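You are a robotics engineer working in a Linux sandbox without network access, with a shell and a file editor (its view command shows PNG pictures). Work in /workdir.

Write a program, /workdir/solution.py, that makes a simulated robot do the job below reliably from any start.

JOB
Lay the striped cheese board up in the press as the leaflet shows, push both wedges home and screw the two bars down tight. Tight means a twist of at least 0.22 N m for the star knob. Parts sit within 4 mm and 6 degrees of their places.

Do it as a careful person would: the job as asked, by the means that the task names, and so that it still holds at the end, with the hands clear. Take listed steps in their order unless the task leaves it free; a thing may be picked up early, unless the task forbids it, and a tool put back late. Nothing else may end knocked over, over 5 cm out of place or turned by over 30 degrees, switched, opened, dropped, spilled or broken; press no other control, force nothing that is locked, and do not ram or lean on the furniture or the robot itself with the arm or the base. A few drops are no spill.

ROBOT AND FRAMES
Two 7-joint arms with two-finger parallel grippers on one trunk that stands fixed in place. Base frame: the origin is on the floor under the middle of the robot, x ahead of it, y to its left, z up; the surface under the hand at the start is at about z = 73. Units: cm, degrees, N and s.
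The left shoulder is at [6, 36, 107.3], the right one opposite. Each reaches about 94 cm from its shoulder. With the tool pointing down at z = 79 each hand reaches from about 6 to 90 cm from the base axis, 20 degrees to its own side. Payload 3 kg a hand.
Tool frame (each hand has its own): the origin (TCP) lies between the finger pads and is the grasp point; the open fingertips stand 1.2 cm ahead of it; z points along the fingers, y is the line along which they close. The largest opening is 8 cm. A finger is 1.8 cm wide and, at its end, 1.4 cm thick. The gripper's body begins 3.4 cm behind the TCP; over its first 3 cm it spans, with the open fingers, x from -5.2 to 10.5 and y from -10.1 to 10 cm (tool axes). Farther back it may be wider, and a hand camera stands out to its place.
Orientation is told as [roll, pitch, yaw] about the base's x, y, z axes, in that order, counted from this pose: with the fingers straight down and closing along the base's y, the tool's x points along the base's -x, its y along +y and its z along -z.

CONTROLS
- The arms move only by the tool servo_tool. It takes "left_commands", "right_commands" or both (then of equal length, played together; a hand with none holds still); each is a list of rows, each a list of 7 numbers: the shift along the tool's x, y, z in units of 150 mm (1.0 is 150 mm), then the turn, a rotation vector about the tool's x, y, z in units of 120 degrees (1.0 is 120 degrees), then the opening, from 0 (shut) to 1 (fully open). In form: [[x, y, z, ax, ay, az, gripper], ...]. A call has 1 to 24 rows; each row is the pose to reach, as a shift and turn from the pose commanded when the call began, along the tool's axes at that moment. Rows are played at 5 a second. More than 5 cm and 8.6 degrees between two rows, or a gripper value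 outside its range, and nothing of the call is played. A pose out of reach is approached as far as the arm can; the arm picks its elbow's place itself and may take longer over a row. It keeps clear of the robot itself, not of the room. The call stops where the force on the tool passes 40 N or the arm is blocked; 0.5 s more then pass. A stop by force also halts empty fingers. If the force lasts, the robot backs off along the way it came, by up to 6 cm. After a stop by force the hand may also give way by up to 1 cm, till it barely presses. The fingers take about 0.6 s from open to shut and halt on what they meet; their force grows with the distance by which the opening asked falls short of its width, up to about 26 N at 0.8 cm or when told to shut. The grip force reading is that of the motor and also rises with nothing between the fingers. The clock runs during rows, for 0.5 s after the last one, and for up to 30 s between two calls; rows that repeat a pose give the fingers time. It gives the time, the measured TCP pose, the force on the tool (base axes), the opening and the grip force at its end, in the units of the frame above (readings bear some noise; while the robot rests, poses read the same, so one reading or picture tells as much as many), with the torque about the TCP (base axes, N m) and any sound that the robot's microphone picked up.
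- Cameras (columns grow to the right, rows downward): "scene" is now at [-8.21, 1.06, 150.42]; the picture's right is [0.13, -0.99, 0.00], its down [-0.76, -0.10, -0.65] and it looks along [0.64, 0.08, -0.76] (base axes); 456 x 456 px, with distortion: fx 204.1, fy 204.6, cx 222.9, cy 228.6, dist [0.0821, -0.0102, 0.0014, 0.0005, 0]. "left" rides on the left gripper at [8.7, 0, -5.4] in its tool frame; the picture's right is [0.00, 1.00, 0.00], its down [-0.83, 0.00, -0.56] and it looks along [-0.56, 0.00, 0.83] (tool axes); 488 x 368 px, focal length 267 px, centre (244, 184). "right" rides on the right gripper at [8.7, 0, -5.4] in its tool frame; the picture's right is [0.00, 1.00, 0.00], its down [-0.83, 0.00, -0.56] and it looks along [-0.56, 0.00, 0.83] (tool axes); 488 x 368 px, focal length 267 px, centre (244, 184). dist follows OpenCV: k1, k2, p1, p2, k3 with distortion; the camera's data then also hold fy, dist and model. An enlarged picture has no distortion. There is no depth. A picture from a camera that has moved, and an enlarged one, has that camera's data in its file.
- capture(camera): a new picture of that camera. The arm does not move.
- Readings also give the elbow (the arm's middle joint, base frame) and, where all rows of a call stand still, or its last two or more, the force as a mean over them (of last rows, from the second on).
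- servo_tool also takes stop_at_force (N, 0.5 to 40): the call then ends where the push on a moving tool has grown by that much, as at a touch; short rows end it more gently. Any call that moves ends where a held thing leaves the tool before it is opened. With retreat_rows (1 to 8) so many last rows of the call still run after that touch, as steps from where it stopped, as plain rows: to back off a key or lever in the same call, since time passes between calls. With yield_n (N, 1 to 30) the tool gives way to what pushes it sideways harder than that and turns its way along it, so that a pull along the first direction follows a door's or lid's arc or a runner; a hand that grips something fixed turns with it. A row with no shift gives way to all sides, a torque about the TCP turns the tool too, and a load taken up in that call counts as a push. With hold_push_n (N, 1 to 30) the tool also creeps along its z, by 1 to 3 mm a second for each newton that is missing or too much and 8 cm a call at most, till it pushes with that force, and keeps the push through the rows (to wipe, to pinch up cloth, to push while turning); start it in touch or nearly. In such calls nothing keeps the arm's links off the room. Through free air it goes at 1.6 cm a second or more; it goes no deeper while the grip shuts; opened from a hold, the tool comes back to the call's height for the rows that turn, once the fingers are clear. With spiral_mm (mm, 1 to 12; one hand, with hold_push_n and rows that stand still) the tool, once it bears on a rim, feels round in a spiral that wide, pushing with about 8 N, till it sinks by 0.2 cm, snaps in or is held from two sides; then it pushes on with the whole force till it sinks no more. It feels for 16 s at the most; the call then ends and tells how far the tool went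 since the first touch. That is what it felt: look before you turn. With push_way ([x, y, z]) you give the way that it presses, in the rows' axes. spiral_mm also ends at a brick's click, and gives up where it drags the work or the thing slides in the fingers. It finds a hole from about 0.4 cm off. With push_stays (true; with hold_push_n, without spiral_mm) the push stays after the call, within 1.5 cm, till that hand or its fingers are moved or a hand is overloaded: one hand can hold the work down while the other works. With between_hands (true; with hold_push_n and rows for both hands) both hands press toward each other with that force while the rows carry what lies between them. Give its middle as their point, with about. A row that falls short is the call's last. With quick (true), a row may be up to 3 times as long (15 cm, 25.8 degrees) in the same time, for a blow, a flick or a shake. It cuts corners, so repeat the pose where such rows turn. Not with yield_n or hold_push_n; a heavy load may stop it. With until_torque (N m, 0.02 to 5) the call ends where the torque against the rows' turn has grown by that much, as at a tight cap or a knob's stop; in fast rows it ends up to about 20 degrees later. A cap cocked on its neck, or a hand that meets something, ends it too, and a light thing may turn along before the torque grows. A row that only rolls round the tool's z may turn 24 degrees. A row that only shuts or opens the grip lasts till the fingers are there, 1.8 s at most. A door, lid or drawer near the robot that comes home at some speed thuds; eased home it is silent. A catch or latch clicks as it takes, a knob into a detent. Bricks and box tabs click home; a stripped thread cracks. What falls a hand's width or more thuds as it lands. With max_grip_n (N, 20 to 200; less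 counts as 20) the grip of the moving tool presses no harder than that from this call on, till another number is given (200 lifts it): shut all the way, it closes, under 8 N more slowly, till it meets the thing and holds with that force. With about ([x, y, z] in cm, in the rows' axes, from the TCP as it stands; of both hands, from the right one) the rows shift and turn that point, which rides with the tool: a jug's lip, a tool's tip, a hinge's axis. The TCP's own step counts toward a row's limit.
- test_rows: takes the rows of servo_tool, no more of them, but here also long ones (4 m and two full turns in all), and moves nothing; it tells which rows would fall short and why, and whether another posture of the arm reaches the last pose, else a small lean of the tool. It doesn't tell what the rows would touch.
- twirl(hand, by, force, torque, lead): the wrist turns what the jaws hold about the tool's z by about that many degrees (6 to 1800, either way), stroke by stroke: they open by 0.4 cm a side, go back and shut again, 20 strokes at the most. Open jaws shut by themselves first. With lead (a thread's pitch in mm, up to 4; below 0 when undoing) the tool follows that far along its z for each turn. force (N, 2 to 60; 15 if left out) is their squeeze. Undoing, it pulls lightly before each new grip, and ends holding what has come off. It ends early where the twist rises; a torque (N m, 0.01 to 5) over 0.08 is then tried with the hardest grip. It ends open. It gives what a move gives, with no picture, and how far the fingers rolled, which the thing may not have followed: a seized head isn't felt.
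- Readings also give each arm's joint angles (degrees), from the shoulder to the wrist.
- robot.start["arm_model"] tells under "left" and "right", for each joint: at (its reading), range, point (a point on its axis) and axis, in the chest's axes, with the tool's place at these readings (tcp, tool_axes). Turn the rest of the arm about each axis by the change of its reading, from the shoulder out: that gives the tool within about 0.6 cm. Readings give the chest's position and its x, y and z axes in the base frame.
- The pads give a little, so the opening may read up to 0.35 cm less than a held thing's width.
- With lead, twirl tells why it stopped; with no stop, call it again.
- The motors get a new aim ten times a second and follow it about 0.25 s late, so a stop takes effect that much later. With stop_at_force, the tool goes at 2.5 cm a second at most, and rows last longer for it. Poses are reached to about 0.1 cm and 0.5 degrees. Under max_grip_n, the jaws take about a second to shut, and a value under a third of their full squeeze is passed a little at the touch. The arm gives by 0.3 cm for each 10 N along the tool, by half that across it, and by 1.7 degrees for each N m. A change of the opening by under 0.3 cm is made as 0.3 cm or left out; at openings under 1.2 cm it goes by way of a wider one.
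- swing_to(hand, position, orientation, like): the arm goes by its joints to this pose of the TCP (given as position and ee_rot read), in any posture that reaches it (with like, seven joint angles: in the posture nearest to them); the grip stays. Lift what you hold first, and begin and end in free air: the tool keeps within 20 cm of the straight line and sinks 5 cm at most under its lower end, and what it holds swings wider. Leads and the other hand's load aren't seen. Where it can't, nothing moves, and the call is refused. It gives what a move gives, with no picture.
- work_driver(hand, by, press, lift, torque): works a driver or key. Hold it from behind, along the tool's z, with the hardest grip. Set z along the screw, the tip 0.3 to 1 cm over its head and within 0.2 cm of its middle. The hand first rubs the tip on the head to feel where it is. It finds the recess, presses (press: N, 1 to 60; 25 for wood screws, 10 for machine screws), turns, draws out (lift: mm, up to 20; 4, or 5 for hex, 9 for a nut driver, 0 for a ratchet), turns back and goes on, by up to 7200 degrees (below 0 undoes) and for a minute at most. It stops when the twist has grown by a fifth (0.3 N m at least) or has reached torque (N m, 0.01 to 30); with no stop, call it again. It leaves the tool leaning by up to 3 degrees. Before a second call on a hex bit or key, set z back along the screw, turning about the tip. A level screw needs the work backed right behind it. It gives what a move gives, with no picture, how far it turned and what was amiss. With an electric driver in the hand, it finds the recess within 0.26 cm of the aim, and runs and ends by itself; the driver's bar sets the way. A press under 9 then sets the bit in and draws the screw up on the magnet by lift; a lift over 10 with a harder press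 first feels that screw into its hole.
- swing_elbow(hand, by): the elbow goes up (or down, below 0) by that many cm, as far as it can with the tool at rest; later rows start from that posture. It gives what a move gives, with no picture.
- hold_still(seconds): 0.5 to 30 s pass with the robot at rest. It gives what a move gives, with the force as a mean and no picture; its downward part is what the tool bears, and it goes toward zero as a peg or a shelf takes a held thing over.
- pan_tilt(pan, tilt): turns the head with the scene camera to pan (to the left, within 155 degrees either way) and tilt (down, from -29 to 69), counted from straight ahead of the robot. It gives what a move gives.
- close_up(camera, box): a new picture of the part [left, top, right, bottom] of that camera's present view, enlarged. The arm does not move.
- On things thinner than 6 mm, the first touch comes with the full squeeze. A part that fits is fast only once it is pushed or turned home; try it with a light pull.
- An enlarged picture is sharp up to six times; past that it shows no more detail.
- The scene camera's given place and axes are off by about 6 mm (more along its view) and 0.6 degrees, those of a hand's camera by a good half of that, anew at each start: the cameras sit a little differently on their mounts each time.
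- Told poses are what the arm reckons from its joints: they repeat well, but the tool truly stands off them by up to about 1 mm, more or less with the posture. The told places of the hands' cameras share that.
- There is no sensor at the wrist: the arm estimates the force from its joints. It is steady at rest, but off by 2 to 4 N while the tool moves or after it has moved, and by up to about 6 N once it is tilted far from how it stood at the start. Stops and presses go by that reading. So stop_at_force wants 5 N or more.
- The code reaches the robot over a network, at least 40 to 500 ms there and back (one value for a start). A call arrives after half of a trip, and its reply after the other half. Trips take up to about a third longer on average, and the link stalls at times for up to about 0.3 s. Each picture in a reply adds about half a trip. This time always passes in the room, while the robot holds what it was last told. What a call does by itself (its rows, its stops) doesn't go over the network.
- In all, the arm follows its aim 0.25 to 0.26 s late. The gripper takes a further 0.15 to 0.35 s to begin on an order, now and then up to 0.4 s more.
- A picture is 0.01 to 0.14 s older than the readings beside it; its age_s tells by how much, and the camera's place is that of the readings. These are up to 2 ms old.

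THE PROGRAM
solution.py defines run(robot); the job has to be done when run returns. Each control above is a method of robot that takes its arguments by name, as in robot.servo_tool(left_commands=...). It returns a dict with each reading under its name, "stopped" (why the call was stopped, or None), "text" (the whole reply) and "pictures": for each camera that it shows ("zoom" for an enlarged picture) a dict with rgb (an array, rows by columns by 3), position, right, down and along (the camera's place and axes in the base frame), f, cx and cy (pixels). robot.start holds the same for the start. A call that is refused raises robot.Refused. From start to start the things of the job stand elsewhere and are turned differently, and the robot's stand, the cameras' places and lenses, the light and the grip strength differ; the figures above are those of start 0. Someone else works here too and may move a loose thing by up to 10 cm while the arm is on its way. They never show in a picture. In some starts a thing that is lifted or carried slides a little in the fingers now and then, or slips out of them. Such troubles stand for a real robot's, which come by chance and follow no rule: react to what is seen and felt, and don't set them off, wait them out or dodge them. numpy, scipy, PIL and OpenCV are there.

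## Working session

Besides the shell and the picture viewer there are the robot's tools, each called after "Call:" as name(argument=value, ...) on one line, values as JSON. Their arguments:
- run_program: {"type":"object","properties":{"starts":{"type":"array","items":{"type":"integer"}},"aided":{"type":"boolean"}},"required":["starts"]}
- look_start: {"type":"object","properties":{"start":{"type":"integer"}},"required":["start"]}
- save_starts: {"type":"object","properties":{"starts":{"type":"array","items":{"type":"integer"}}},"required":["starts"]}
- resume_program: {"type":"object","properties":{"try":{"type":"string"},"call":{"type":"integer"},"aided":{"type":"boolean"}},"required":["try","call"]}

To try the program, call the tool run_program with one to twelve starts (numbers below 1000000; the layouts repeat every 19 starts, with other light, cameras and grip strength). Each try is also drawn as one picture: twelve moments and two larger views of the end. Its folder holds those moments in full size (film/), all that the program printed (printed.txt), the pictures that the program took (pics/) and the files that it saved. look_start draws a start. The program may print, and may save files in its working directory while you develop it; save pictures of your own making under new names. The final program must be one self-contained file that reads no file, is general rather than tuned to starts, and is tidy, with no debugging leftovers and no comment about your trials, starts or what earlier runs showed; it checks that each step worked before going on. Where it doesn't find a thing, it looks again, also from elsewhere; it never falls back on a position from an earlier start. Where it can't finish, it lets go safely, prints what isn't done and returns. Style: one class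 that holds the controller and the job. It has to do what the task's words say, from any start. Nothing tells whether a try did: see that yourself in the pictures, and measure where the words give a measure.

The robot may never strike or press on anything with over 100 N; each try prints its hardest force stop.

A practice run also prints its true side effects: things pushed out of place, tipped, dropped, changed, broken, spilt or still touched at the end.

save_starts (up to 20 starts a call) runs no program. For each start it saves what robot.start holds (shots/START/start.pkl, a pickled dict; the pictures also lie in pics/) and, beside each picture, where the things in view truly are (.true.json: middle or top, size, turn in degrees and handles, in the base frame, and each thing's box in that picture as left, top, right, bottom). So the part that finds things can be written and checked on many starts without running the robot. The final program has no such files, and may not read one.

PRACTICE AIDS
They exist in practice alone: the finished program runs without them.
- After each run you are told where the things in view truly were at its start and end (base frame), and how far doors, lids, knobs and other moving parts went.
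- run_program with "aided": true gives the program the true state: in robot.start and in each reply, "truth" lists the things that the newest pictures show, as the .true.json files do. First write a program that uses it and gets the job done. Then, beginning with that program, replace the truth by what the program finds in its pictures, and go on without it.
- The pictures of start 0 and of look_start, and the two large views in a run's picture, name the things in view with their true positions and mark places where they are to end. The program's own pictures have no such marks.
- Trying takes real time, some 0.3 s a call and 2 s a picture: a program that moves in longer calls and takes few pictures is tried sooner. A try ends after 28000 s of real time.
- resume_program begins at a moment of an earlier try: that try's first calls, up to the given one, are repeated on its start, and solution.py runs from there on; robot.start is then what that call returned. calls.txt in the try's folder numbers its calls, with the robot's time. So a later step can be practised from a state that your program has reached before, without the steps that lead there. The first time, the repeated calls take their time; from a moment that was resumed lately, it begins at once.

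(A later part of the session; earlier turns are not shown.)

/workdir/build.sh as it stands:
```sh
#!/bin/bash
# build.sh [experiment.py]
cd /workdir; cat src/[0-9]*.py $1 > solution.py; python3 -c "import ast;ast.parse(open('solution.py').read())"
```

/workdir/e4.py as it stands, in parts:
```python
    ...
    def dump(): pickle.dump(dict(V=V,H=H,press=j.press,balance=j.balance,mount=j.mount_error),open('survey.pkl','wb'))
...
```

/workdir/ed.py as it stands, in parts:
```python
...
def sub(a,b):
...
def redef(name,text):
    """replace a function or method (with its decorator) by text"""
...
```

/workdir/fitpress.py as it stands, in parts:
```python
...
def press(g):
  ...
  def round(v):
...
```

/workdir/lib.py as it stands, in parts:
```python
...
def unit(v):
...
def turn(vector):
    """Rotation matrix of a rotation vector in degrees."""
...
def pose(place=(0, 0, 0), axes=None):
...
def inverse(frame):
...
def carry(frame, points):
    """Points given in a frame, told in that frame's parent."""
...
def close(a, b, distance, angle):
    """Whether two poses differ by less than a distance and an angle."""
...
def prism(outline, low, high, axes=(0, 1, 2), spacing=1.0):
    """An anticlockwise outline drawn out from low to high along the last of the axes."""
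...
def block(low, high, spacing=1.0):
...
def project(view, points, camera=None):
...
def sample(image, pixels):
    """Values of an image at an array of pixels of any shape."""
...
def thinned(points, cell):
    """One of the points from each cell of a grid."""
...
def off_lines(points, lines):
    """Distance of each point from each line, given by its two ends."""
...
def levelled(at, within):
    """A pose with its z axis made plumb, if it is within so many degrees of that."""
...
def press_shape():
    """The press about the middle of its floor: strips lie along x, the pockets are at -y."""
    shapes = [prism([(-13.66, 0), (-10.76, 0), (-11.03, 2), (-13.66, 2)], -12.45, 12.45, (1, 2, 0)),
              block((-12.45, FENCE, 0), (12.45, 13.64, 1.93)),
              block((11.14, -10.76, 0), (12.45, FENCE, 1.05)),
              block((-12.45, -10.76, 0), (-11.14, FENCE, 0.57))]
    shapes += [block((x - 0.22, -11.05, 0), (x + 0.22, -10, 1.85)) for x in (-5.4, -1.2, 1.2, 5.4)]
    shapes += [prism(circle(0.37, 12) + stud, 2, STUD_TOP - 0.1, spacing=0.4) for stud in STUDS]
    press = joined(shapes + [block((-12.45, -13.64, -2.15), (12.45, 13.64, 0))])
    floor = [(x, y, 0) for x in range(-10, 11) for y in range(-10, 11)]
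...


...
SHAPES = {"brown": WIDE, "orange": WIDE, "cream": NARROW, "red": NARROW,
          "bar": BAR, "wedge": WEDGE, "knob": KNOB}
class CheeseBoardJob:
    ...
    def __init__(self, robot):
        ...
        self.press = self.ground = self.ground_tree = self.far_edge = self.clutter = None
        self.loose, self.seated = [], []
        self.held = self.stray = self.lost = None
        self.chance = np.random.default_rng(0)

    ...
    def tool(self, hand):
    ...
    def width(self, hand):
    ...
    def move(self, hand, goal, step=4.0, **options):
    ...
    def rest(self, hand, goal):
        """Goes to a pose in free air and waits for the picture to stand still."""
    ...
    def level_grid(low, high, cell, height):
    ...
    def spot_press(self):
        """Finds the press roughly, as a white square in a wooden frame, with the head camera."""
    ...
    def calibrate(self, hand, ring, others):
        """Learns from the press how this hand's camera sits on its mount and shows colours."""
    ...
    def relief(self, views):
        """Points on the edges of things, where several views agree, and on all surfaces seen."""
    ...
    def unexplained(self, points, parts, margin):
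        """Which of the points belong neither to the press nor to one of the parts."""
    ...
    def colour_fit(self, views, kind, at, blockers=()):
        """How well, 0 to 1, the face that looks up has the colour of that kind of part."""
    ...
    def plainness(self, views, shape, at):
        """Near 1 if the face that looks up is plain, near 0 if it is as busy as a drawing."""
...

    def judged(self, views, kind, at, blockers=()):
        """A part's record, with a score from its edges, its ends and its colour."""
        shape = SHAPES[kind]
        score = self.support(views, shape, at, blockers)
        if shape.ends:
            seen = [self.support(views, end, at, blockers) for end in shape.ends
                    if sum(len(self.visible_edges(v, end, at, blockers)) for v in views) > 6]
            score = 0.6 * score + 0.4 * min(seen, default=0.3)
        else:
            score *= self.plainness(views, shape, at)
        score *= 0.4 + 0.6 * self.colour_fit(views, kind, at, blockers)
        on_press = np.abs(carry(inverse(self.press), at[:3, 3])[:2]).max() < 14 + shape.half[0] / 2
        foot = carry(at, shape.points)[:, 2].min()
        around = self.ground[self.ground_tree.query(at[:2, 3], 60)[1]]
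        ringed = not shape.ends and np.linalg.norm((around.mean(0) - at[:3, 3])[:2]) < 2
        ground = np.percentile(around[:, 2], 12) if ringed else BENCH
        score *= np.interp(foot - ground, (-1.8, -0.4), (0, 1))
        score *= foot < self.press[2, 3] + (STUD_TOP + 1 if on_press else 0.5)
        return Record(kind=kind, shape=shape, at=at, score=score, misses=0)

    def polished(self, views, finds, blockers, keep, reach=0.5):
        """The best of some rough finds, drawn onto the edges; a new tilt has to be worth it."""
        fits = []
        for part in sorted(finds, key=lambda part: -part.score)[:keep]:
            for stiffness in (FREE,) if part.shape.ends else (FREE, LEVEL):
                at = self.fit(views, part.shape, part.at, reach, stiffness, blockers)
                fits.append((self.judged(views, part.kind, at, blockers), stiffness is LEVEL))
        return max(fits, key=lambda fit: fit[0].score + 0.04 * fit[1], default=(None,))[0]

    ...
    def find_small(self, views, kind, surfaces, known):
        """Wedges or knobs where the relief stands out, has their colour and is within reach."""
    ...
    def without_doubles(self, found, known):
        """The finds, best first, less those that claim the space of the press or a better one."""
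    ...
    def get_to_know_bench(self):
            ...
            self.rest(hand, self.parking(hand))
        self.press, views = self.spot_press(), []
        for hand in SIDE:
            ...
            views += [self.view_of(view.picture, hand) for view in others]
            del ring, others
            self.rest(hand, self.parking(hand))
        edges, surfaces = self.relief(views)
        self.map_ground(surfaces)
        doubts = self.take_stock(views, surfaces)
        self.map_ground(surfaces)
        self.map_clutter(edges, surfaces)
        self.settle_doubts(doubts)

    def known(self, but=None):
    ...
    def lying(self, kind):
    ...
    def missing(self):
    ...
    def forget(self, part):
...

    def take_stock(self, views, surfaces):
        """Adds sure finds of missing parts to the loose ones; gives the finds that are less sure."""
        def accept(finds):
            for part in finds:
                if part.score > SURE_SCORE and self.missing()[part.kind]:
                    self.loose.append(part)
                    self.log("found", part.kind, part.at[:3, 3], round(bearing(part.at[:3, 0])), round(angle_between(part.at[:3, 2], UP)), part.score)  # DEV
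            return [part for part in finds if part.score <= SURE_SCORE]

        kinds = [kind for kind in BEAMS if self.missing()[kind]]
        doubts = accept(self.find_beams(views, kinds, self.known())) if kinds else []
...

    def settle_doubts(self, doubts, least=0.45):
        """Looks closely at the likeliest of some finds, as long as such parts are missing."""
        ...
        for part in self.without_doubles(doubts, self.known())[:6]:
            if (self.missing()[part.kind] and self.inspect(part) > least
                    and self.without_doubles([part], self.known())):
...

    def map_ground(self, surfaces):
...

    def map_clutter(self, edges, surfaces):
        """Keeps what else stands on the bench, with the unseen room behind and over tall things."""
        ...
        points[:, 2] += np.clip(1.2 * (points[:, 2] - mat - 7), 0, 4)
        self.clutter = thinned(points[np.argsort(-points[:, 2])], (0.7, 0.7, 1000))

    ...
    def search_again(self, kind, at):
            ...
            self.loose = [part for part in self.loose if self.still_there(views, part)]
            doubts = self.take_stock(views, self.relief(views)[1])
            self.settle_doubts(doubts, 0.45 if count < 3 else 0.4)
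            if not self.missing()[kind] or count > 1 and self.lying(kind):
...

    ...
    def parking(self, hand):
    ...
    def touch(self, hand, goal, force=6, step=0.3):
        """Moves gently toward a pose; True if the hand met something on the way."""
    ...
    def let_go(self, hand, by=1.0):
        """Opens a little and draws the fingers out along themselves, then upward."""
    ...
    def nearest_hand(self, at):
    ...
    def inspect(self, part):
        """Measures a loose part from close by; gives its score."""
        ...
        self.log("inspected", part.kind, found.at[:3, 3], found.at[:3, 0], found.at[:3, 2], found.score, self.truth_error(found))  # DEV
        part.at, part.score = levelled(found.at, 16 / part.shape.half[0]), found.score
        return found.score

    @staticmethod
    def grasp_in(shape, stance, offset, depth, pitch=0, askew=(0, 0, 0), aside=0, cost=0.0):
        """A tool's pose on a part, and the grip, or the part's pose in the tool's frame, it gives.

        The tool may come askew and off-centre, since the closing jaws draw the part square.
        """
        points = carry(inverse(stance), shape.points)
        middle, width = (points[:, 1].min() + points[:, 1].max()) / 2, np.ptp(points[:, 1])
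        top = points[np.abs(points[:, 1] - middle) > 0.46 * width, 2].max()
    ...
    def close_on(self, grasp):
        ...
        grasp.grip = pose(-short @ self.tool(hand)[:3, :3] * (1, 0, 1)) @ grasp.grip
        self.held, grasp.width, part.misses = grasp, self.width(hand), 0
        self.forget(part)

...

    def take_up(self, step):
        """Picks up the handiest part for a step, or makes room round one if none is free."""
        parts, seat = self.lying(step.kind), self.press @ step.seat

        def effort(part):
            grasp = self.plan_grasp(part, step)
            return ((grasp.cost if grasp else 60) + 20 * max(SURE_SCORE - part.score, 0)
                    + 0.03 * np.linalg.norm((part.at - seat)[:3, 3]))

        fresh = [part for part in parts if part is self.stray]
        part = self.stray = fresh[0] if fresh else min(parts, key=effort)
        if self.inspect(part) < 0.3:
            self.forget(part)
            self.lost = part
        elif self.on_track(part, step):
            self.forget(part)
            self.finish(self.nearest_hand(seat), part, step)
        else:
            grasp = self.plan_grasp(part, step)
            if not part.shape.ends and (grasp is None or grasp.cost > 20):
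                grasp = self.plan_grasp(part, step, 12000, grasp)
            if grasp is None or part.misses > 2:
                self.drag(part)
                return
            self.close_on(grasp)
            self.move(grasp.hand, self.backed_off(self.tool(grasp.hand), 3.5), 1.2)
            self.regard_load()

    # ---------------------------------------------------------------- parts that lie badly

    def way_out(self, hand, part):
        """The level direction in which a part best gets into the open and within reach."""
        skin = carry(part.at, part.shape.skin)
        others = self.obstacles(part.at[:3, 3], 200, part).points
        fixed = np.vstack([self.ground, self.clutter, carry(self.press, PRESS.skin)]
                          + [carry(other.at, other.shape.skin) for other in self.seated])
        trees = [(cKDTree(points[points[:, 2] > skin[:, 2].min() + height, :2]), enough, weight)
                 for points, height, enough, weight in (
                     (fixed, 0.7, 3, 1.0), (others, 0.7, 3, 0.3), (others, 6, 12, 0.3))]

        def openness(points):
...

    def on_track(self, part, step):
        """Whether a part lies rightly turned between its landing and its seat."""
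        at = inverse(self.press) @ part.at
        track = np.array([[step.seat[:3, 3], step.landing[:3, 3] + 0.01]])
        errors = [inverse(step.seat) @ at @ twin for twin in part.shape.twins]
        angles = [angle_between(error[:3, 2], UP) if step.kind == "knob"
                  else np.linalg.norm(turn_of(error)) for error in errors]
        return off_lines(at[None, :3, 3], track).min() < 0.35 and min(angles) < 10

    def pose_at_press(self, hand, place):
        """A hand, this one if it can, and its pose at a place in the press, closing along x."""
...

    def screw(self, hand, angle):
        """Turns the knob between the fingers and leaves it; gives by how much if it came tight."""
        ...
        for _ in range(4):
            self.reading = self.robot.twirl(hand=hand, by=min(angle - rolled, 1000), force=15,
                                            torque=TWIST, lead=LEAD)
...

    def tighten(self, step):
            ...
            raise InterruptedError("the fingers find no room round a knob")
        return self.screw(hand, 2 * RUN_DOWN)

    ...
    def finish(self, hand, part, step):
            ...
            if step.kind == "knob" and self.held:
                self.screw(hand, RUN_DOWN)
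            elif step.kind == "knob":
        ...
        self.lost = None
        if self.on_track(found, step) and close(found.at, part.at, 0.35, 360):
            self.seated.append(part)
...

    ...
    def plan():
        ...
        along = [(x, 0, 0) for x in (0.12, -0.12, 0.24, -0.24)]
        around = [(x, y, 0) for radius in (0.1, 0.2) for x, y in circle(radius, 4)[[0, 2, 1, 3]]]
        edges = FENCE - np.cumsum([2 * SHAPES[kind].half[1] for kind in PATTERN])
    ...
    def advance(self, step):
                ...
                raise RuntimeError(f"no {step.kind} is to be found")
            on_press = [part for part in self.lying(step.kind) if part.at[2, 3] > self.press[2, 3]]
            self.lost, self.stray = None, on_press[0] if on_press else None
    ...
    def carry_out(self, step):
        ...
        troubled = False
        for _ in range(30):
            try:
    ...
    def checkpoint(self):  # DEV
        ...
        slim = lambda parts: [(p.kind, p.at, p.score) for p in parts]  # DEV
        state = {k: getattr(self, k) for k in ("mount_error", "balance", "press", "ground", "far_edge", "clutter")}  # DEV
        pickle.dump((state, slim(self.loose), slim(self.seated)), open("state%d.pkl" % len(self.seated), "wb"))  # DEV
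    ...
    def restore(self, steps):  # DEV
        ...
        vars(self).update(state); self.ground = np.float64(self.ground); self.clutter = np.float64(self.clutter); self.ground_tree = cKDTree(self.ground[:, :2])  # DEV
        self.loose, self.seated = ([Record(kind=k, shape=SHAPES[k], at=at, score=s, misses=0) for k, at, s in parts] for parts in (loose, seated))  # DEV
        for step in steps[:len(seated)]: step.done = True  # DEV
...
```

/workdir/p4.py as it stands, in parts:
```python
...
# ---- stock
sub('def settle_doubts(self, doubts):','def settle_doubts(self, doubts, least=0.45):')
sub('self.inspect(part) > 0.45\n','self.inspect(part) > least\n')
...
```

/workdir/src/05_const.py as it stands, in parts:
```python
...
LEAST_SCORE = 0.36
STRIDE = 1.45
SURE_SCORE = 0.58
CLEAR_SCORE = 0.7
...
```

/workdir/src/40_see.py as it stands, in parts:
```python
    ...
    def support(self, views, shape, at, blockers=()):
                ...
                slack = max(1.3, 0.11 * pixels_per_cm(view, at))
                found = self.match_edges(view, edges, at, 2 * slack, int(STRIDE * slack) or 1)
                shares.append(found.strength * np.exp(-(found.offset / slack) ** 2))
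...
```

```bash
cd /workdir; cat > p.py <<'E'
from ed import *
sub("int(STRIDE * slack) or 1","int(1.45 * slack)")
sub("\nSTRIDE = 1.45","")
sub("        self.loose, self.seated = [], []\n","        self.decoys = np.zeros((0, 3))\n        self.loose, self.seated = [], []\n")
sub('''    def map_clutter(self, edges, surfaces):''','''    def map_leaflets(self, edges):
        """Notes the slanting leaflets as decoys, since their drawings look like the parts."""
        tall = edges[(edges[:, 2] > self.press[2, 3] + 2) & self.unexplained(edges, self.known(), 2)]
        while len(tall) > 100:
            spots = np.insert(tall[:, 1:], 2, 1, 1)
            trios = self.chance.integers(len(tall), size=(400, 3))
            planes = (np.linalg.pinv(spots[trios]) @ tall[trios, :1])[..., 0]
            slanting = (np.abs(planes[:, 0]) < 0.6) & (np.abs(planes[:, 1] - 0.6) < 0.35)
            near = (np.abs(spots @ planes.T - tall[:, :1]) < 1) & slanting
            on = near[:, near.sum(0).argmax()]
            if on.sum() < 100 or len(thinned(tall[on], 4)) < 20:
                break
            plane = np.linalg.pinv(spots[on]) @ tall[on, 0]
            columns = [y for y in np.arange(-110, 110, 0.7) if all(
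                np.sum(np.abs(tall[on, 1] - y - aside) < 4.5) > 5 for aside in (-4.5, 4.5))]
            sheet = [(plane @ (y, z, 1), y, z) for y in columns
                     for z in np.arange(BENCH, np.percentile(tall[on, 2], 99))]
            self.decoys = thinned(np.vstack([self.decoys] + sheet), 0.4)
            tall = tall[np.abs(spots @ plane - tall[:, 0]) > 2]

    def map_clutter(self, edges, surfaces):''')
sub('''        self.map_ground(surfaces)
        doubts = self.take_stock(views, surfaces)''','''        self.map_ground(surfaces)
        doubts = self.take_stock(views, edges, surfaces)''')
sub("def take_stock(self, views, surfaces):","def take_stock(self, views, edges, surfaces):")
sub("self.take_stock(views, self.relief(views)[1])","self.take_stock(views, *self.relief(views))")
sub('''        kinds = [kind for kind in BEAMS if self.missing()[kind]]''','''        self.map_leaflets(edges)
        kinds = [kind for kind in BEAMS if self.missing()[kind]]''')
sub('''        self.clutter = thinned(points[np.argsort''','''        points = np.vstack([points, self.decoys])
        self.clutter = thinned(points[np.argsort''')
sub("def settle_doubts(self, doubts, least=0.45):","def settle_doubts(self, doubts):")
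sub("self.inspect(part) > least","self.inspect(part) > 0.42")
sub("self.settle_doubts(doubts, 0.45 if count < 3 else 0.4)","self.settle_doubts(doubts)")
redef("judged",'''    def judged(self, views, kind, at, blockers=()):
        """A part's record, with a score from its edges, its ends, its colour and its place."""
        shape = SHAPES[kind]
        score = self.support(views, shape, at, blockers)
        if shape.ends:
            seen = [self.support(views, end, at, blockers) for end in shape.ends
                    if sum(len(self.visible_edges(v, end, at, blockers)) for v in views) > 6]
            score = 0.6 * score + 0.4 * min(seen, default=0.3)
        else:
            score *= self.plainness(views, shape, at)
        score *= (0.4 + 0.6 * self.colour_fit(views, kind, at, blockers)) * self.footing(shape, at)
        return Record(kind=kind, shape=shape, at=at, score=score, misses=0)

    def over_press(self, at, margin=0):
        return np.abs(carry(inverse(self.press), at[:3, 3])[:2]).max() < 14 + margin

    def footing(self, shape, at):
        """1 if a part could lie so; 0 if it would float, sink into the bench or be a decoy."""
        foot = carry(at, shape.points)[:, 2].min()
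        ceiling = STUD_TOP + 1 if self.over_press(at, shape.half[0] / 2) else 0.5
        x, y, z = (self.decoys - at[:3, 3]).T
        if foot > self.press[2, 3] + ceiling or np.any((x * x + y * y < 0.3) & (z > -0.9)):
            return 0
        around = self.ground[self.ground_tree.query(at[:2, 3], 60)[1]]
        ringed = not shape.ends and np.linalg.norm((around.mean(0) - at[:3, 3])[:2]) < 2
        ground = np.percentile(around[:, 2], 12) if ringed else BENCH
        return np.interp(foot - ground, (-1.8, -0.4), (0, 1))
''')
sub("if part.at[2, 3] > self.press[2, 3]]","if self.over_press(part.at)]")
sub("for radius in (0.1, 0.2) for x, y","for radius in (0.12, 0.22, 0.32)\n                  for x, y")
E
python3 p.py
cat > t56.py <<'E'
from off import *
for run in sys.argv[1:]:
    if '014_' in run: j,V,T=load(run)
    else: j,V=survey(run,True); T=truth(int(run.split('start')[1]))
    j.loose=[]; E,S=j.relief(V)
    j.map_ground(S); D=j.take_stock(V,E,S); D=j.without_doubles([p for p in D if j.missing()[p.kind]],j.known())
    j.map_ground(S); j.map_clutter(E,S); ys=np.unique(j.decoys[:,1].round(1)); g=np.nonzero(np.diff(ys)>1)[0]
    print(run,j.press[:3,3],dict(j.missing()),'paper y',np.r_[ys[:1],np.c_[ys[g],ys[g+1]].ravel(),ys[-1:]],'x',j.decoys[:,0].min().round(1),j.decoys[:,0].max().round(1),len(j.decoys),'doubts',[(p.kind,p.at[:3,3].round(1).tolist(),round(float(p.score),2)) for p in D])
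    for p in D:
        if j.missing()[p.kind]: j.loose.append(p)
    compare(j,V,[p for p in j.loose if p.kind!='knob'],T,BEAMS+('wedge',))
    j.clutter=j.clutter[j.unexplained(j.clutter,j.loose,1.1)]
    pickle.dump(dict(press=j.press,loose=[(p.kind,p.at,p.score) for p in j.loose],ground=j.ground,far_edge=j.far_edge,clutter=j.clutter,decoys=j.decoys),open(run+'/stock.pkl','wb')); sys.stdout.flush()
E
sed -i "s/^    print('  ',' '.join('%s %.2f %s'%(k,min(p.score for p in good if p.kind==k).*$/    print('  ',' '.join('%s %.2f'%(k,min(p.score for p in good if p.kind==k)) for k in kinds if any(p.kind==k for p in good)))/" off.py
cat par.sh; ls -d runs/014*|wc -l; time ./par.sh t56.py runs/023_start0 runs/023_start15
```

```text
#!/bin/bash
# par.sh script runs... : two at a time
s=$1; shift; printf '%s\n' "$@" | xargs -P2 -I{} sh -c "python3 $s {} > {}/out.txt 2>&1"; for r in "$@"; do cat $r/out.txt; done
6
runs/023_start0 [66.32  6.26 76.88] {'wedge': 1} paper y [-49.8 -42.8 -40.7 -34.4 -14.8  27.2] x 80.8 94.9 1968 doubts [('wedge', [100.4, 57.3, 78.9], 0.38)]
  TILT cream [ 43.51 -16.96  74.11] [ 0.15  0.   -0.99] 0
  EXTRA wedge [100.44  57.33  78.94] [0.76 0.09 0.65] 0.38 e=90.38
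  MISSED wedge [84.3, -39.8, 76.2] 28
   brown 0.62 orange 0.71 cream 0.63 red 0.71 bar 0.72 wedge 0.81
runs/023_start15 [66.36  1.3  76.78] {'wedge': 1, 'knob': 1} paper y [-54.7 -42.1 -19.7  22.3] x 80.6 94.5 1840 doubts [('knob', [89.7, 25.9, 75.2], 0.5), ('wedge', [83.4, -64.5, 75.0], 0.45), ('wedge', [91.1, 51.9, 77.7], 0.38), ('wedge', [100.5, 51.9, 78.0], 0.37)]
  TILT cream [44.65 28.49 74.84] [-0.32 -0.07  0.95] 8
  EXTRA bar [ 53.42 -28.73  75.6 ] [-0. -1.  0.] 0.69 e=0.47
  EXTRA wedge [ 83.43 -64.52  75.01] [-0.64  0.76  0.1 ] 0.45 e=22.79
  MISSED wedge [84.4, -41.8, 76.5] 0
  MISSED bar [53.0, -28.8, 75.4] 0
   brown 0.64 orange 0.71 cream 0.69 red 0.68 bar 0.75 wedge 0.88
real	3m36.045s
user	6m58.355s
sys	0m0.947s
```

```bash
cd /workdir; cat > p.py <<'E'
from ed import *
sub("(edges[:, 2] > self.press[2, 3] + 2) & self.unexplained(edges, self.known(), 2)]","(edges[:, 2] > self.press[2, 3] + 3) & self.unexplained(edges, self.known(), 2)]")
sub("< 4.5) > 5 for aside in (-4.5, 4.5))]","< 3.7) > 4 for aside in (-5.2, 5.2))]")
sub('''    def judged(self, views, kind, at, blockers=()):''','''    def flatness(self, views, at):
        """How well, up to 1, two views of a place agree if it is a picture on a slanting sheet."""
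        grid, best = self.level_grid((-2.5, -3.5), (3.5, 3.5), 0.15, 0), 0
        for tilt, yaw, depth in itertools.product((53, 60, 67), (-7, 0, 7), np.arange(-2, 3, 0.1)):
            sheet = carry(pose(at[:3, 3], turn(UP * yaw) @ turn((0, -tilt, 0))), grid + depth * UP)
            pixels = [project(view, sheet) for view in views]
            seen = np.all([sample(view.free, spot) for view, spot in zip(views, pixels)], 0)
            patches = [sample(view.lab, spot) for view, spot in zip(views, pixels)]
            a, b = (unit((cv2.blur(p, (2, 2)) - cv2.blur(p, (8, 8)))[seen].ravel()) for p in patches)
            best = max(best, a @ b)
        return best

    def judged(self, views, kind, at, blockers=()):''')
E
python3 p.py
cat > t57.py <<'E'
from t52 import *
T=[];P=[]
for run in sorted(glob.glob('runs/02[23]_*')):
    k=0; n=0
    for l in lines(run):
        w=l.split()
        if w[1]=='CHECKPOINT': k=int(w[2])
        if w[1]=='inspected' and w[2] in('knob','wedge') and k<19:
            x=nums(l.split('ERR')[0])[1:]; t=float(w[0]); c=x[:3]
            if x[9]<.39 or c[2]>80: continue
            j=state(run,k); h=j.nearest_hand(pose(c)); V=[v for v in views_at(j,run,t-60,t+.6,h) if v.focal>300][-2:]
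            (P if c[1]<-55 or (c[0]>83 and abs(c[1])<10) else T).append(j.flatness(V,pose(c)))
print(np.sort(T)); print(np.array(P))
E
time python3 t57.py
cat > t58.py <<'E'
from off import *
for run in sys.argv[1:]:
    j=state(run,0); fs=picfiles(run); fs=fs[[i for i,f in enumerate(fs) if 'zoom' in f][0]+1:]
    old=[' '.join(l.split()[2:]) for l in open(run+'/log.txt') if 'calibrated' in l]
    for h,o in zip(SIDE,old):
        P=[pic(f) for f in fs if h in os.path.basename(f)][:29]
        j.log=lambda *a:print(run[-2:],o,'\n    NEW',*[np.round(w,2) for w in a[2:]])
        j.mount_error.pop(h); j.balance.pop(h); W=[j.view_of(p,h) for p in P]; j.calibrate(h,W[:8],W[8:])
E
./par.sh t58.py runs/023* | sed 's/  */ /g'
```

```text
[0.   0.   0.   0.14 0.16 0.18 0.22 0.22 0.23 0.23 0.23 0.23 0.24 0.24 0.24 0.25 0.25 0.26 0.26 0.27 0.27 0.28 0.28 0.28 0.28 0.28 0.29 0.29 0.29 0.3  0.3  0.31 0.31 0.31 0.31 0.31 0.32 0.32 0.32
 0.33 0.34 0.34 0.34 0.34 0.35 0.35 0.35 0.35 0.35 0.35 0.35 0.35 0.35 0.35 0.36 0.36 0.36 0.36 0.36 0.36 0.37 0.37 0.38 0.38 0.38 0.39 0.39 0.39 0.4  0.4  0.4  0.4  0.4  0.4  0.4  0.41 0.41 0.41
 0.42 0.42 0.43 0.43 0.43 0.43 0.43 0.43 0.44 0.45 0.45 0.45 0.46 0.46 0.46 0.47 0.47 0.47 0.47 0.47 0.48 0.49 0.49 0.49 0.49 0.5  0.5  0.5  0.5  0.5  0.5  0.51 0.52 0.52 0.53 0.55 0.55 0.6  0.62
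 0.62 0.62 0.65 0.69]
[0.99 0.99 0.98 0.99 0.98 0.98 0.97 0.98 0.96 0.97 0.97 0.98 0.99 0.98 0.97 0.98 0.98 0.98 0.98 0.99 0.98 0.98 0.98 0.98 0.98 0.98 0.99 0.99 0.99 0.99 0.99 0.99 0.97 0.99 0.99 0.95 0.99 0.99 0.99
 0.98 0.99 0.98 0.97 0.99 0.98 0.98 0.99 0.99 0.99 0.99 0.99 0.99]
t0 left 18 [66.33 6.26 76.97] 0.04 [0.19 0.05 0.06] [-0.12 -0.02 0.21] 0.75 
 NEW 19 [66.34 6.27 76.9 ] 0.02 [0.2 0.02 0.11] [-0.12 -0.05 0.21] 0.78
t0 right 20 [66.32 6.26 76.96] -0.0 [-0.18 0.16 -0.23] [-0.58 0.01 0.25] 0.75 
 NEW 20 [66.32 6.26 76.88] 0.01 [-0.2 0.13 -0.16] [-0.57 0.04 0.26] 0.78
10 left 18 [66.34 -3.74 76.93] 0.07 [ 0.34 0.17 -0.27] [ 0.16 0.21 -0.07] 0.79 
 NEW 18 [66.36 -3.74 76.86] 0.04 [ 0.34 0.15 -0.22] [ 0.17 0.2 -0.07] 0.83
10 right 20 [66.32 -3.78 76.92] -0.0 [ 0.2 0.19 -0.38] [ 0.1 -0.2 0.16] 0.79 
 NEW 20 [66.33 -3.78 76.86] -0.02 [ 0.2 0.18 -0.34] [ 0.12 -0.2 0.16] 0.83
12 left 18 [66.2 6.14 76.92] 0.17 [-0.33 -0.13 -0.26] [-0.2 -0.08 0.59] 0.68 
 NEW 19 [66.2 6.14 76.86] 0.09 [-0.32 -0.16 -0.21] [-0.21 -0.1 0.66] 0.72
12 right 20 [66.29 6.21 76.86] -0.02 [0.1 0.06 0.28] [ 0.06 -0.12 0.41] 0.75 
 NEW 20 [66.29 6.22 76.77] -0.02 [0.07 0.03 0.36] [ 0.08 -0.08 0.41] 0.78
13 left 18 [66.32 -3.71 76.87] 0.09 [ 0.16 0.1 -0.21] [0.01 0.08 0.08] 0.78 
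 NEW 19 [66.32 -3.71 76.82] 0.07 [ 0.16 0.08 -0.17] [0. 0.07 0.09] 0.82
13 right 20 [66.36 -3.76 76.91] 0.04 [-0.19 0.1 -0.22] [ 0.02 -0.13 -0.03] 0.77 
 NEW 20 [66.37 -3.76 76.84] 0.05 [-0.2 0.08 -0.17] [ 0.04 -0.1 -0.04] 0.8
14 left 18 [66.27 6.17 76.91] 0.08 [-0.02 0.04 -0.2 ] [-0.04 0.17 0.11] 0.75 
 NEW 18 [66.28 6.18 76.86] 0.06 [-0. 0.03 -0.17] [-0.02 0.15 0.12] 0.79
14 right 20 [66.28 6.23 76.94] 0.02 [ 0.15 0.08 -0.22] [-0.15 -0.33 0.11] 0.8 
 NEW 20 [66.29 6.23 76.88] 0.02 [ 0.15 0.05 -0.17] [-0.14 -0.32 0.11] 0.84
15 left 18 [66.27 1.18 76.97] 0.06 [0.16 0.07 0.05] [-0.19 0.03 -0.14] 0.74 
 NEW 19 [66.28 1.19 76.9 ] 0.03 [0.17 0.04 0.11] [-0.18 0. -0.13] 0.77
15 right 20 [66.35 1.3 76.85] 0.04 [ 0.05 0.06 -0.66] [-0.25 -0.22 -0.05] 0.8 
 NEW 20 [66.36 1.3 76.78] 0.05 [ 0.03 0.03 -0.6 ] [-0.25 -0.2 -0.05] 0.83
t2 left 18 [66.29 -3.73 76.91] 0.04 [ 0.16 0.01 -0.11] [-0.19 0.29 0.03] 0.79 
 NEW 18 [66.3 -3.73 76.85] 0.02 [ 0.16 -0.01 -0.07] [-0.18 0.29 0.03] 0.83
t2 right 20 [66.25 -3.67 76.94] 0.04 [0.14 0.11 0.39] [-0.06 0.16 0.26] 0.79 
 NEW 20 [66.26 -3.67 76.86] 0.05 [0.13 0.08 0.44] [-0.05 0.18 0.27] 0.83
t6 left 18 [66.27 1.16 77. ] -0.0 [ 0.01 -0.19 -0.1 ] [ 0.2 0.01 -0.14] 0.74 
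 NEW 19 [66.27 1.17 76.94] -0.01 [ 0.02 -0.22 -0.05] [ 0.2 -0.01 -0.14] 0.78
t6 right 20 [66.27 1.23 76.91] 0.04 [ 0.18 0.14 -0.22] [-0.06 0.1 0.29] 0.76 
 NEW 20 [66.28 1.23 76.84] 0.04 [ 0.17 0.11 -0.17] [-0.06 0.12 0.3 ] 0.79
real	1m6.994s
user	1m6.003s
sys	0m1.379s
```

```bash
cd /workdir; cat > p.py <<'E'
from ed import *
sub('''[prism([(-13.66, 0), (-10.76, 0), (-11.03, 2), (-13.66, 2)], -12.45, 12.45, (1, 2, 0)),
              block((-12.45, FENCE, 0), (12.45, 13.64, 1.93)),
              block((11.14, -10.76, 0), (12.45, FENCE, 1.05)),
              block((-12.45, -10.76, 0), (-11.14, FENCE, 0.57))]''','''[prism([(-13.66, 0), (-10.76, 0), (-11.03, 1.95), (-13.66, 1.95)],
                    -12.45, 12.45, (1, 2, 0)),
              block((-12.45, FENCE, 0), (12.45, 13.64, 1.88)),
              block((11.14, -10.76, 0), (12.45, FENCE, 1.02)),
              block((-12.45, -10.76, 0), (-11.14, FENCE, 0.53))]''')
sub("(-12.45, -13.64, -2.15)","(-12.45, -13.64, -2.2)")
sub("stud, 2, STUD_TOP - 0.1, spacing","stud, 1.9, STUD_TOP - 0.1, spacing")
sub("self.press, views = self.spot_press(), []","self.press, views, heights = self.spot_press(), [], []")
sub('''            del ring, others
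            self.rest(hand, self.parking(hand))
''','''            heights.append(self.press[2, 3])
            del ring, others
            self.rest(hand, self.parking(hand))
        self.press[2, 3] = np.mean(heights)
''')
sub('''        part.at, part.score = levelled(found.at, 16 / part.shape.half[0]), found.score
        return found.score
''','''        part.at, part.score = levelled(found.at, 16 / part.shape.half[0]), found.score
        if not part.shape.ends and self.flatness(views, part.at) > 0.9:
            self.write_off(part)
        return part.score

    def write_off(self, part):
        """Notes that what was taken for a part is something else."""
        self.log("decoy", part.kind, part.at[:3, 3])  # DEV
        self.decoys = np.vstack([self.decoys, carry(part.at, part.shape.skin) + UP])
        part.score = 0
''')
sub('''        def accept(finds):
            for part in finds:
                if part.score > SURE_SCORE and self.missing()[part.kind]:''','''        def sure(part):
            return part.score > SURE_SCORE and (part.shape.ends or part.at[2, 2] > 0.97)

        def accept(finds):
            for part in filter(sure, finds):
                if self.missing()[part.kind]:''')
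sub("return [part for part in finds if part.score <= SURE_SCORE]","return [part for part in finds if not sure(part)]")
sub("at=at, score=score, misses=0)","at=at, score=score, misses=0, visits=0)")
sub("score=s, misses=0) for k, at, s in parts]","score=s, misses=0, visits=0) for k, at, s in parts]")
sub("self.held, grasp.width, part.misses = grasp, self.width(hand), 0","self.held, grasp.width, part.misses, part.visits = grasp, self.width(hand), 0, 0")
redef("take_up",'''    def take_up(self, step):
        """Picks up the handiest part for a step, or makes room round one if none is free."""
        parts, seat = self.lying(step.kind), self.press @ step.seat

        def effort(part):
            grasp = self.plan_grasp(part, step)
            return ((grasp.cost if grasp else 60) + 20 * max(SURE_SCORE - part.score, 0)
                    + 0.03 * np.linalg.norm((part.at - seat)[:3, 3]))

        fresh = [part for part in parts if part is self.stray]
        part = self.stray = fresh[0] if fresh else min(parts, key=effort)
        part.visits += 1
        if self.inspect(part) < SURE_SCORE and part.visits > 8:
            self.write_off(part)
        if part.score < 0.33:
            self.forget(part)
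            self.lost = part
        elif self.on_track(part, step):
            self.forget(part)
            self.finish(self.nearest_hand(seat), part, step)
        else:
            grasp = self.plan_grasp(part, step)
            if not part.shape.ends and (grasp is None or grasp.cost > 20):
                grasp = self.plan_grasp(part, step, 12000, grasp)
            if grasp is None or part.misses > 2:
                self.drag(part)
            else:
                self.close_on(grasp)
                self.lift(grasp.hand, part)

    def lift(self, hand, part):
        """Raises the part just gripped, unless it turns out to be fast to something."""
        start = self.tool(hand)
        if self.touch(hand, self.backed_off(start, 3.5), 9, 0.5) and self.width(hand) > 0.8:
            self.move(hand, start, 0.5)
            self.loose.append(part)
            self.let_go(hand)
            raise InterruptedError(f"the {part.kind} is stuck")
        part.misses = part.visits = 0
        self.regard_load()
''')
sub("self.held, grasp.width, part.misses, part.visits = grasp, self.width(hand), 0, 0","self.held, grasp.width = grasp, self.width(hand)")
redef("on_track",'''    def on_track(self, part, step):
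        """Whether a part lies rightly turned between its landing and its seat."""
        at = inverse(self.press) @ part.at
        offset = (at - step.seat)[:3, 3]
        if step.kind == "knob":
            return np.linalg.norm(offset[:2]) < 0.8 and abs(offset[2]) < 1 and at[2, 2] > 0.85
        track = np.array([[step.seat[:3, 3], step.landing[:3, 3] + 0.01]])
        return (off_lines(at[None, :3, 3], track).min() < (0.7 if step.kind == "bar" else 0.35)
                and any(close(step.seat, at @ twin, 3, 10) for twin in part.shape.twins))
''')
sub('''        if self.on_track(found, step) and close(found.at, part.at, 0.35, 360):''','''        offset = (found.at - part.at)[:3, 3] * (UP if step.kind in ("bar", "knob") else 1)
        if self.on_track(found, step) and np.linalg.norm(offset) < 0.35:''')
sub("for _ in range(30):","for _ in range(45):")
sub('''    def screw(self, hand, angle):''','''    def screw(self, hand, angle, squeeze):''')
sub("by=min(angle - rolled, 1000), force=15,","by=min(angle - rolled, 1000), force=squeeze,")
sub("self.screw(hand, 2 * RUN_DOWN)","self.screw(hand, 2 * RUN_DOWN, 30)")
sub("self.screw(hand, RUN_DOWN)","self.screw(hand, RUN_DOWN, 15)")
sub('"far_edge", "clutter")}','"far_edge", "clutter", "decoys")}')
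E
python3 p.py; sed -i 's/misses=0)/misses=0,visits=0)/g' off.py; cat lint.py | head -20; ./build.sh; python3 lint.py; ls -d runs/01[4-9]* runs/021* | tr '\n' ' '
cat > t59.py <<'E'
from off import *
run='runs/023_start0'; j,V=survey(run); j.loose=[p for p in j.loose if not(p.kind=='wedge' and p.at[1,3]>-20)]
E,S=j.relief(V); j.map_leaflets(E)
sn=j.small_near
def spy(v,k,m,kn,t=None):
    p=sn(v,k,m,kn,t)
    if t is None or abs(m[1]+40)<5: print(t,m,p.at[:3,3],p.at[:3,2],'%.2f'%p.score)
    return p
j.small_near=spy; j.find_small(V,'wedge',S,j.known())
ys=np.unique(j.decoys[:,1].round(1)); g=np.nonzero(np.diff(ys)>1)[0]; print(np.r_[ys[:1],np.c_[ys[g],ys[g+1]].ravel(),ys[-1:]])
cv2.imwrite('m.png',np.hstack([topview(E),topview(np.vstack([j.clutter,j.decoys]))]))
E
python3 t59.py
```

```text
import ast,builtins,sys
src=open('solution.py').read(); t=ast.parse(src)
cls=[n for n in t.body if isinstance(n,ast.ClassDef)][0]
M={f.name:f for f in cls.body if isinstance(f,ast.FunctionDef)}; F={f.name:f for f in t.body if isinstance(f,ast.FunctionDef)}
attrs={n.attr for n in ast.walk(cls) if isinstance(n,ast.Attribute) and isinstance(n.ctx,ast.Store)}
def chk(c,f,skip):
    a=[x.arg for x in f.args.args][skip:]
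    if any(isinstance(x,ast.Starred) for x in c.args): return
    n=len(c.args)+sum(k.arg in a for k in c.keywords)
    if n<len(a)-len(f.args.defaults) or len(c.args)>len(a) and not f.args.vararg: print('ARGS',c.lineno,f.name)
used=set()
for c in ast.walk(t):
    if isinstance(c,ast.Attribute):
        used.add(c.attr)
        if isinstance(c.value,ast.Name) and c.value.id=='self' and c.attr not in M and c.attr not in attrs and c.lineno<cls.end_lineno: print('ATTR',c.lineno,c.attr)
    if isinstance(c,ast.Name) and isinstance(c.ctx,ast.Load): used.add(c.id)
    if isinstance(c,ast.Call):
        if isinstance(c.func,ast.Attribute) and getattr(c.func.value,'id','')=='self' and c.func.attr in M: chk(c,M[c.func.attr],0 if M[c.func.attr].decorator_list else 1)
        if isinstance(c.func,ast.Name) and c.func.id in F: chk(c,F[c.func.id],0)
G={n.id for s in t.body if not isinstance(s,(ast.FunctionDef,ast.ClassDef)) for n in ast.walk(s) if isinstance(n,ast.Name) and isinstance(n.ctx,ast.Store)}|{(a.asname or a.name) for s in t.body if isinstance(s,(ast.Import,ast.ImportFrom)) for a in s.names}
unused ['__init__']
long [497, 626, 794, 890, 1001, 1045, 1103, 1145, 1227, 1248, 1394, 1769]
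runs/014_start19 runs/014_start21 runs/014_start28 runs/014_start32 runs/014_start33 runs/014_start34 runs/015_start32 runs/016_start32 runs/017_start3 runs/018_start16 runs/018_start3 runs/018_start4 runs/018_start5 runs/018_start7 runs/018_start8 runs/019_start3 runs/021_start1 runs/021_start10 runs/021_start11 runs/021_start12 runs/021_start17 runs/021_start18 runs/021_start6 runs/021_start9 1 [ 83.69 -40.17  76.95] [ 83.49 -39.75  76.44] [-0.1  -0.1   0.99] 0.39
1 [ 86.15 -39.45  74.37] [ 83.61 -39.75  76.18] [-0.1  -0.1   0.99] 0.41
1 [ 98.28 -41.58  72.51] [ 97.37 -40.06  74.75] [-0.   -0.14  0.99] 0.18
1 [ 90.81 -41.67  72.51] [ 91.65 -40.04  75.12] [-0.   -0.14  0.99] 0.31
1 [ 93.45 -40.58  72.94] [ 93.42 -39.64  76.23] [-0.  0.  1.] 0.25
None [ 86.15 -39.45  74.37] [ 84.2  -39.57  75.84] [ 0.5  -0.75  0.43] 0.47
None [ 83.69 -40.17  76.95] [ 84.37 -40.08  76.42] [-0.7   0.55  0.45] 0.49
None [52.58 42.95 76.31] [53.28 40.75 74.88] [-0.15  0.99 -0.03] 0.46
None [91.36 56.47 79.01] [91.19 57.1  77.67] [ 0.14 -0.01 -0.99] 0.32
None [ 90.81 -41.67  72.51] [ 91.65 -40.04  75.12] [-0.   -0.14  0.99] 0.31
None [ 83.68 -59.19  75.63] [ 83.4  -59.11  75.33] [ 0.26 -0.96 -0.14] 0.39
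None [52.56 39.42 76.31] [53.09 39.73 74.98] [0.14 0.99 0.01] 0.40
None [96.78 57.08 79.08] [100.61  56.92  78.09] [-0.5  -0.06  0.87] 0.35
None [ 46.15 -30.91  72.92] [ 48.46 -31.64  74.83] [ 0.08  1.   -0.02] 0.49
None [88.97 58.02 78.77] [90.62 56.53 77.68] [0.01 0.14 0.99] 0.26
[-47.  -44.9 -13.4  25.8]
```

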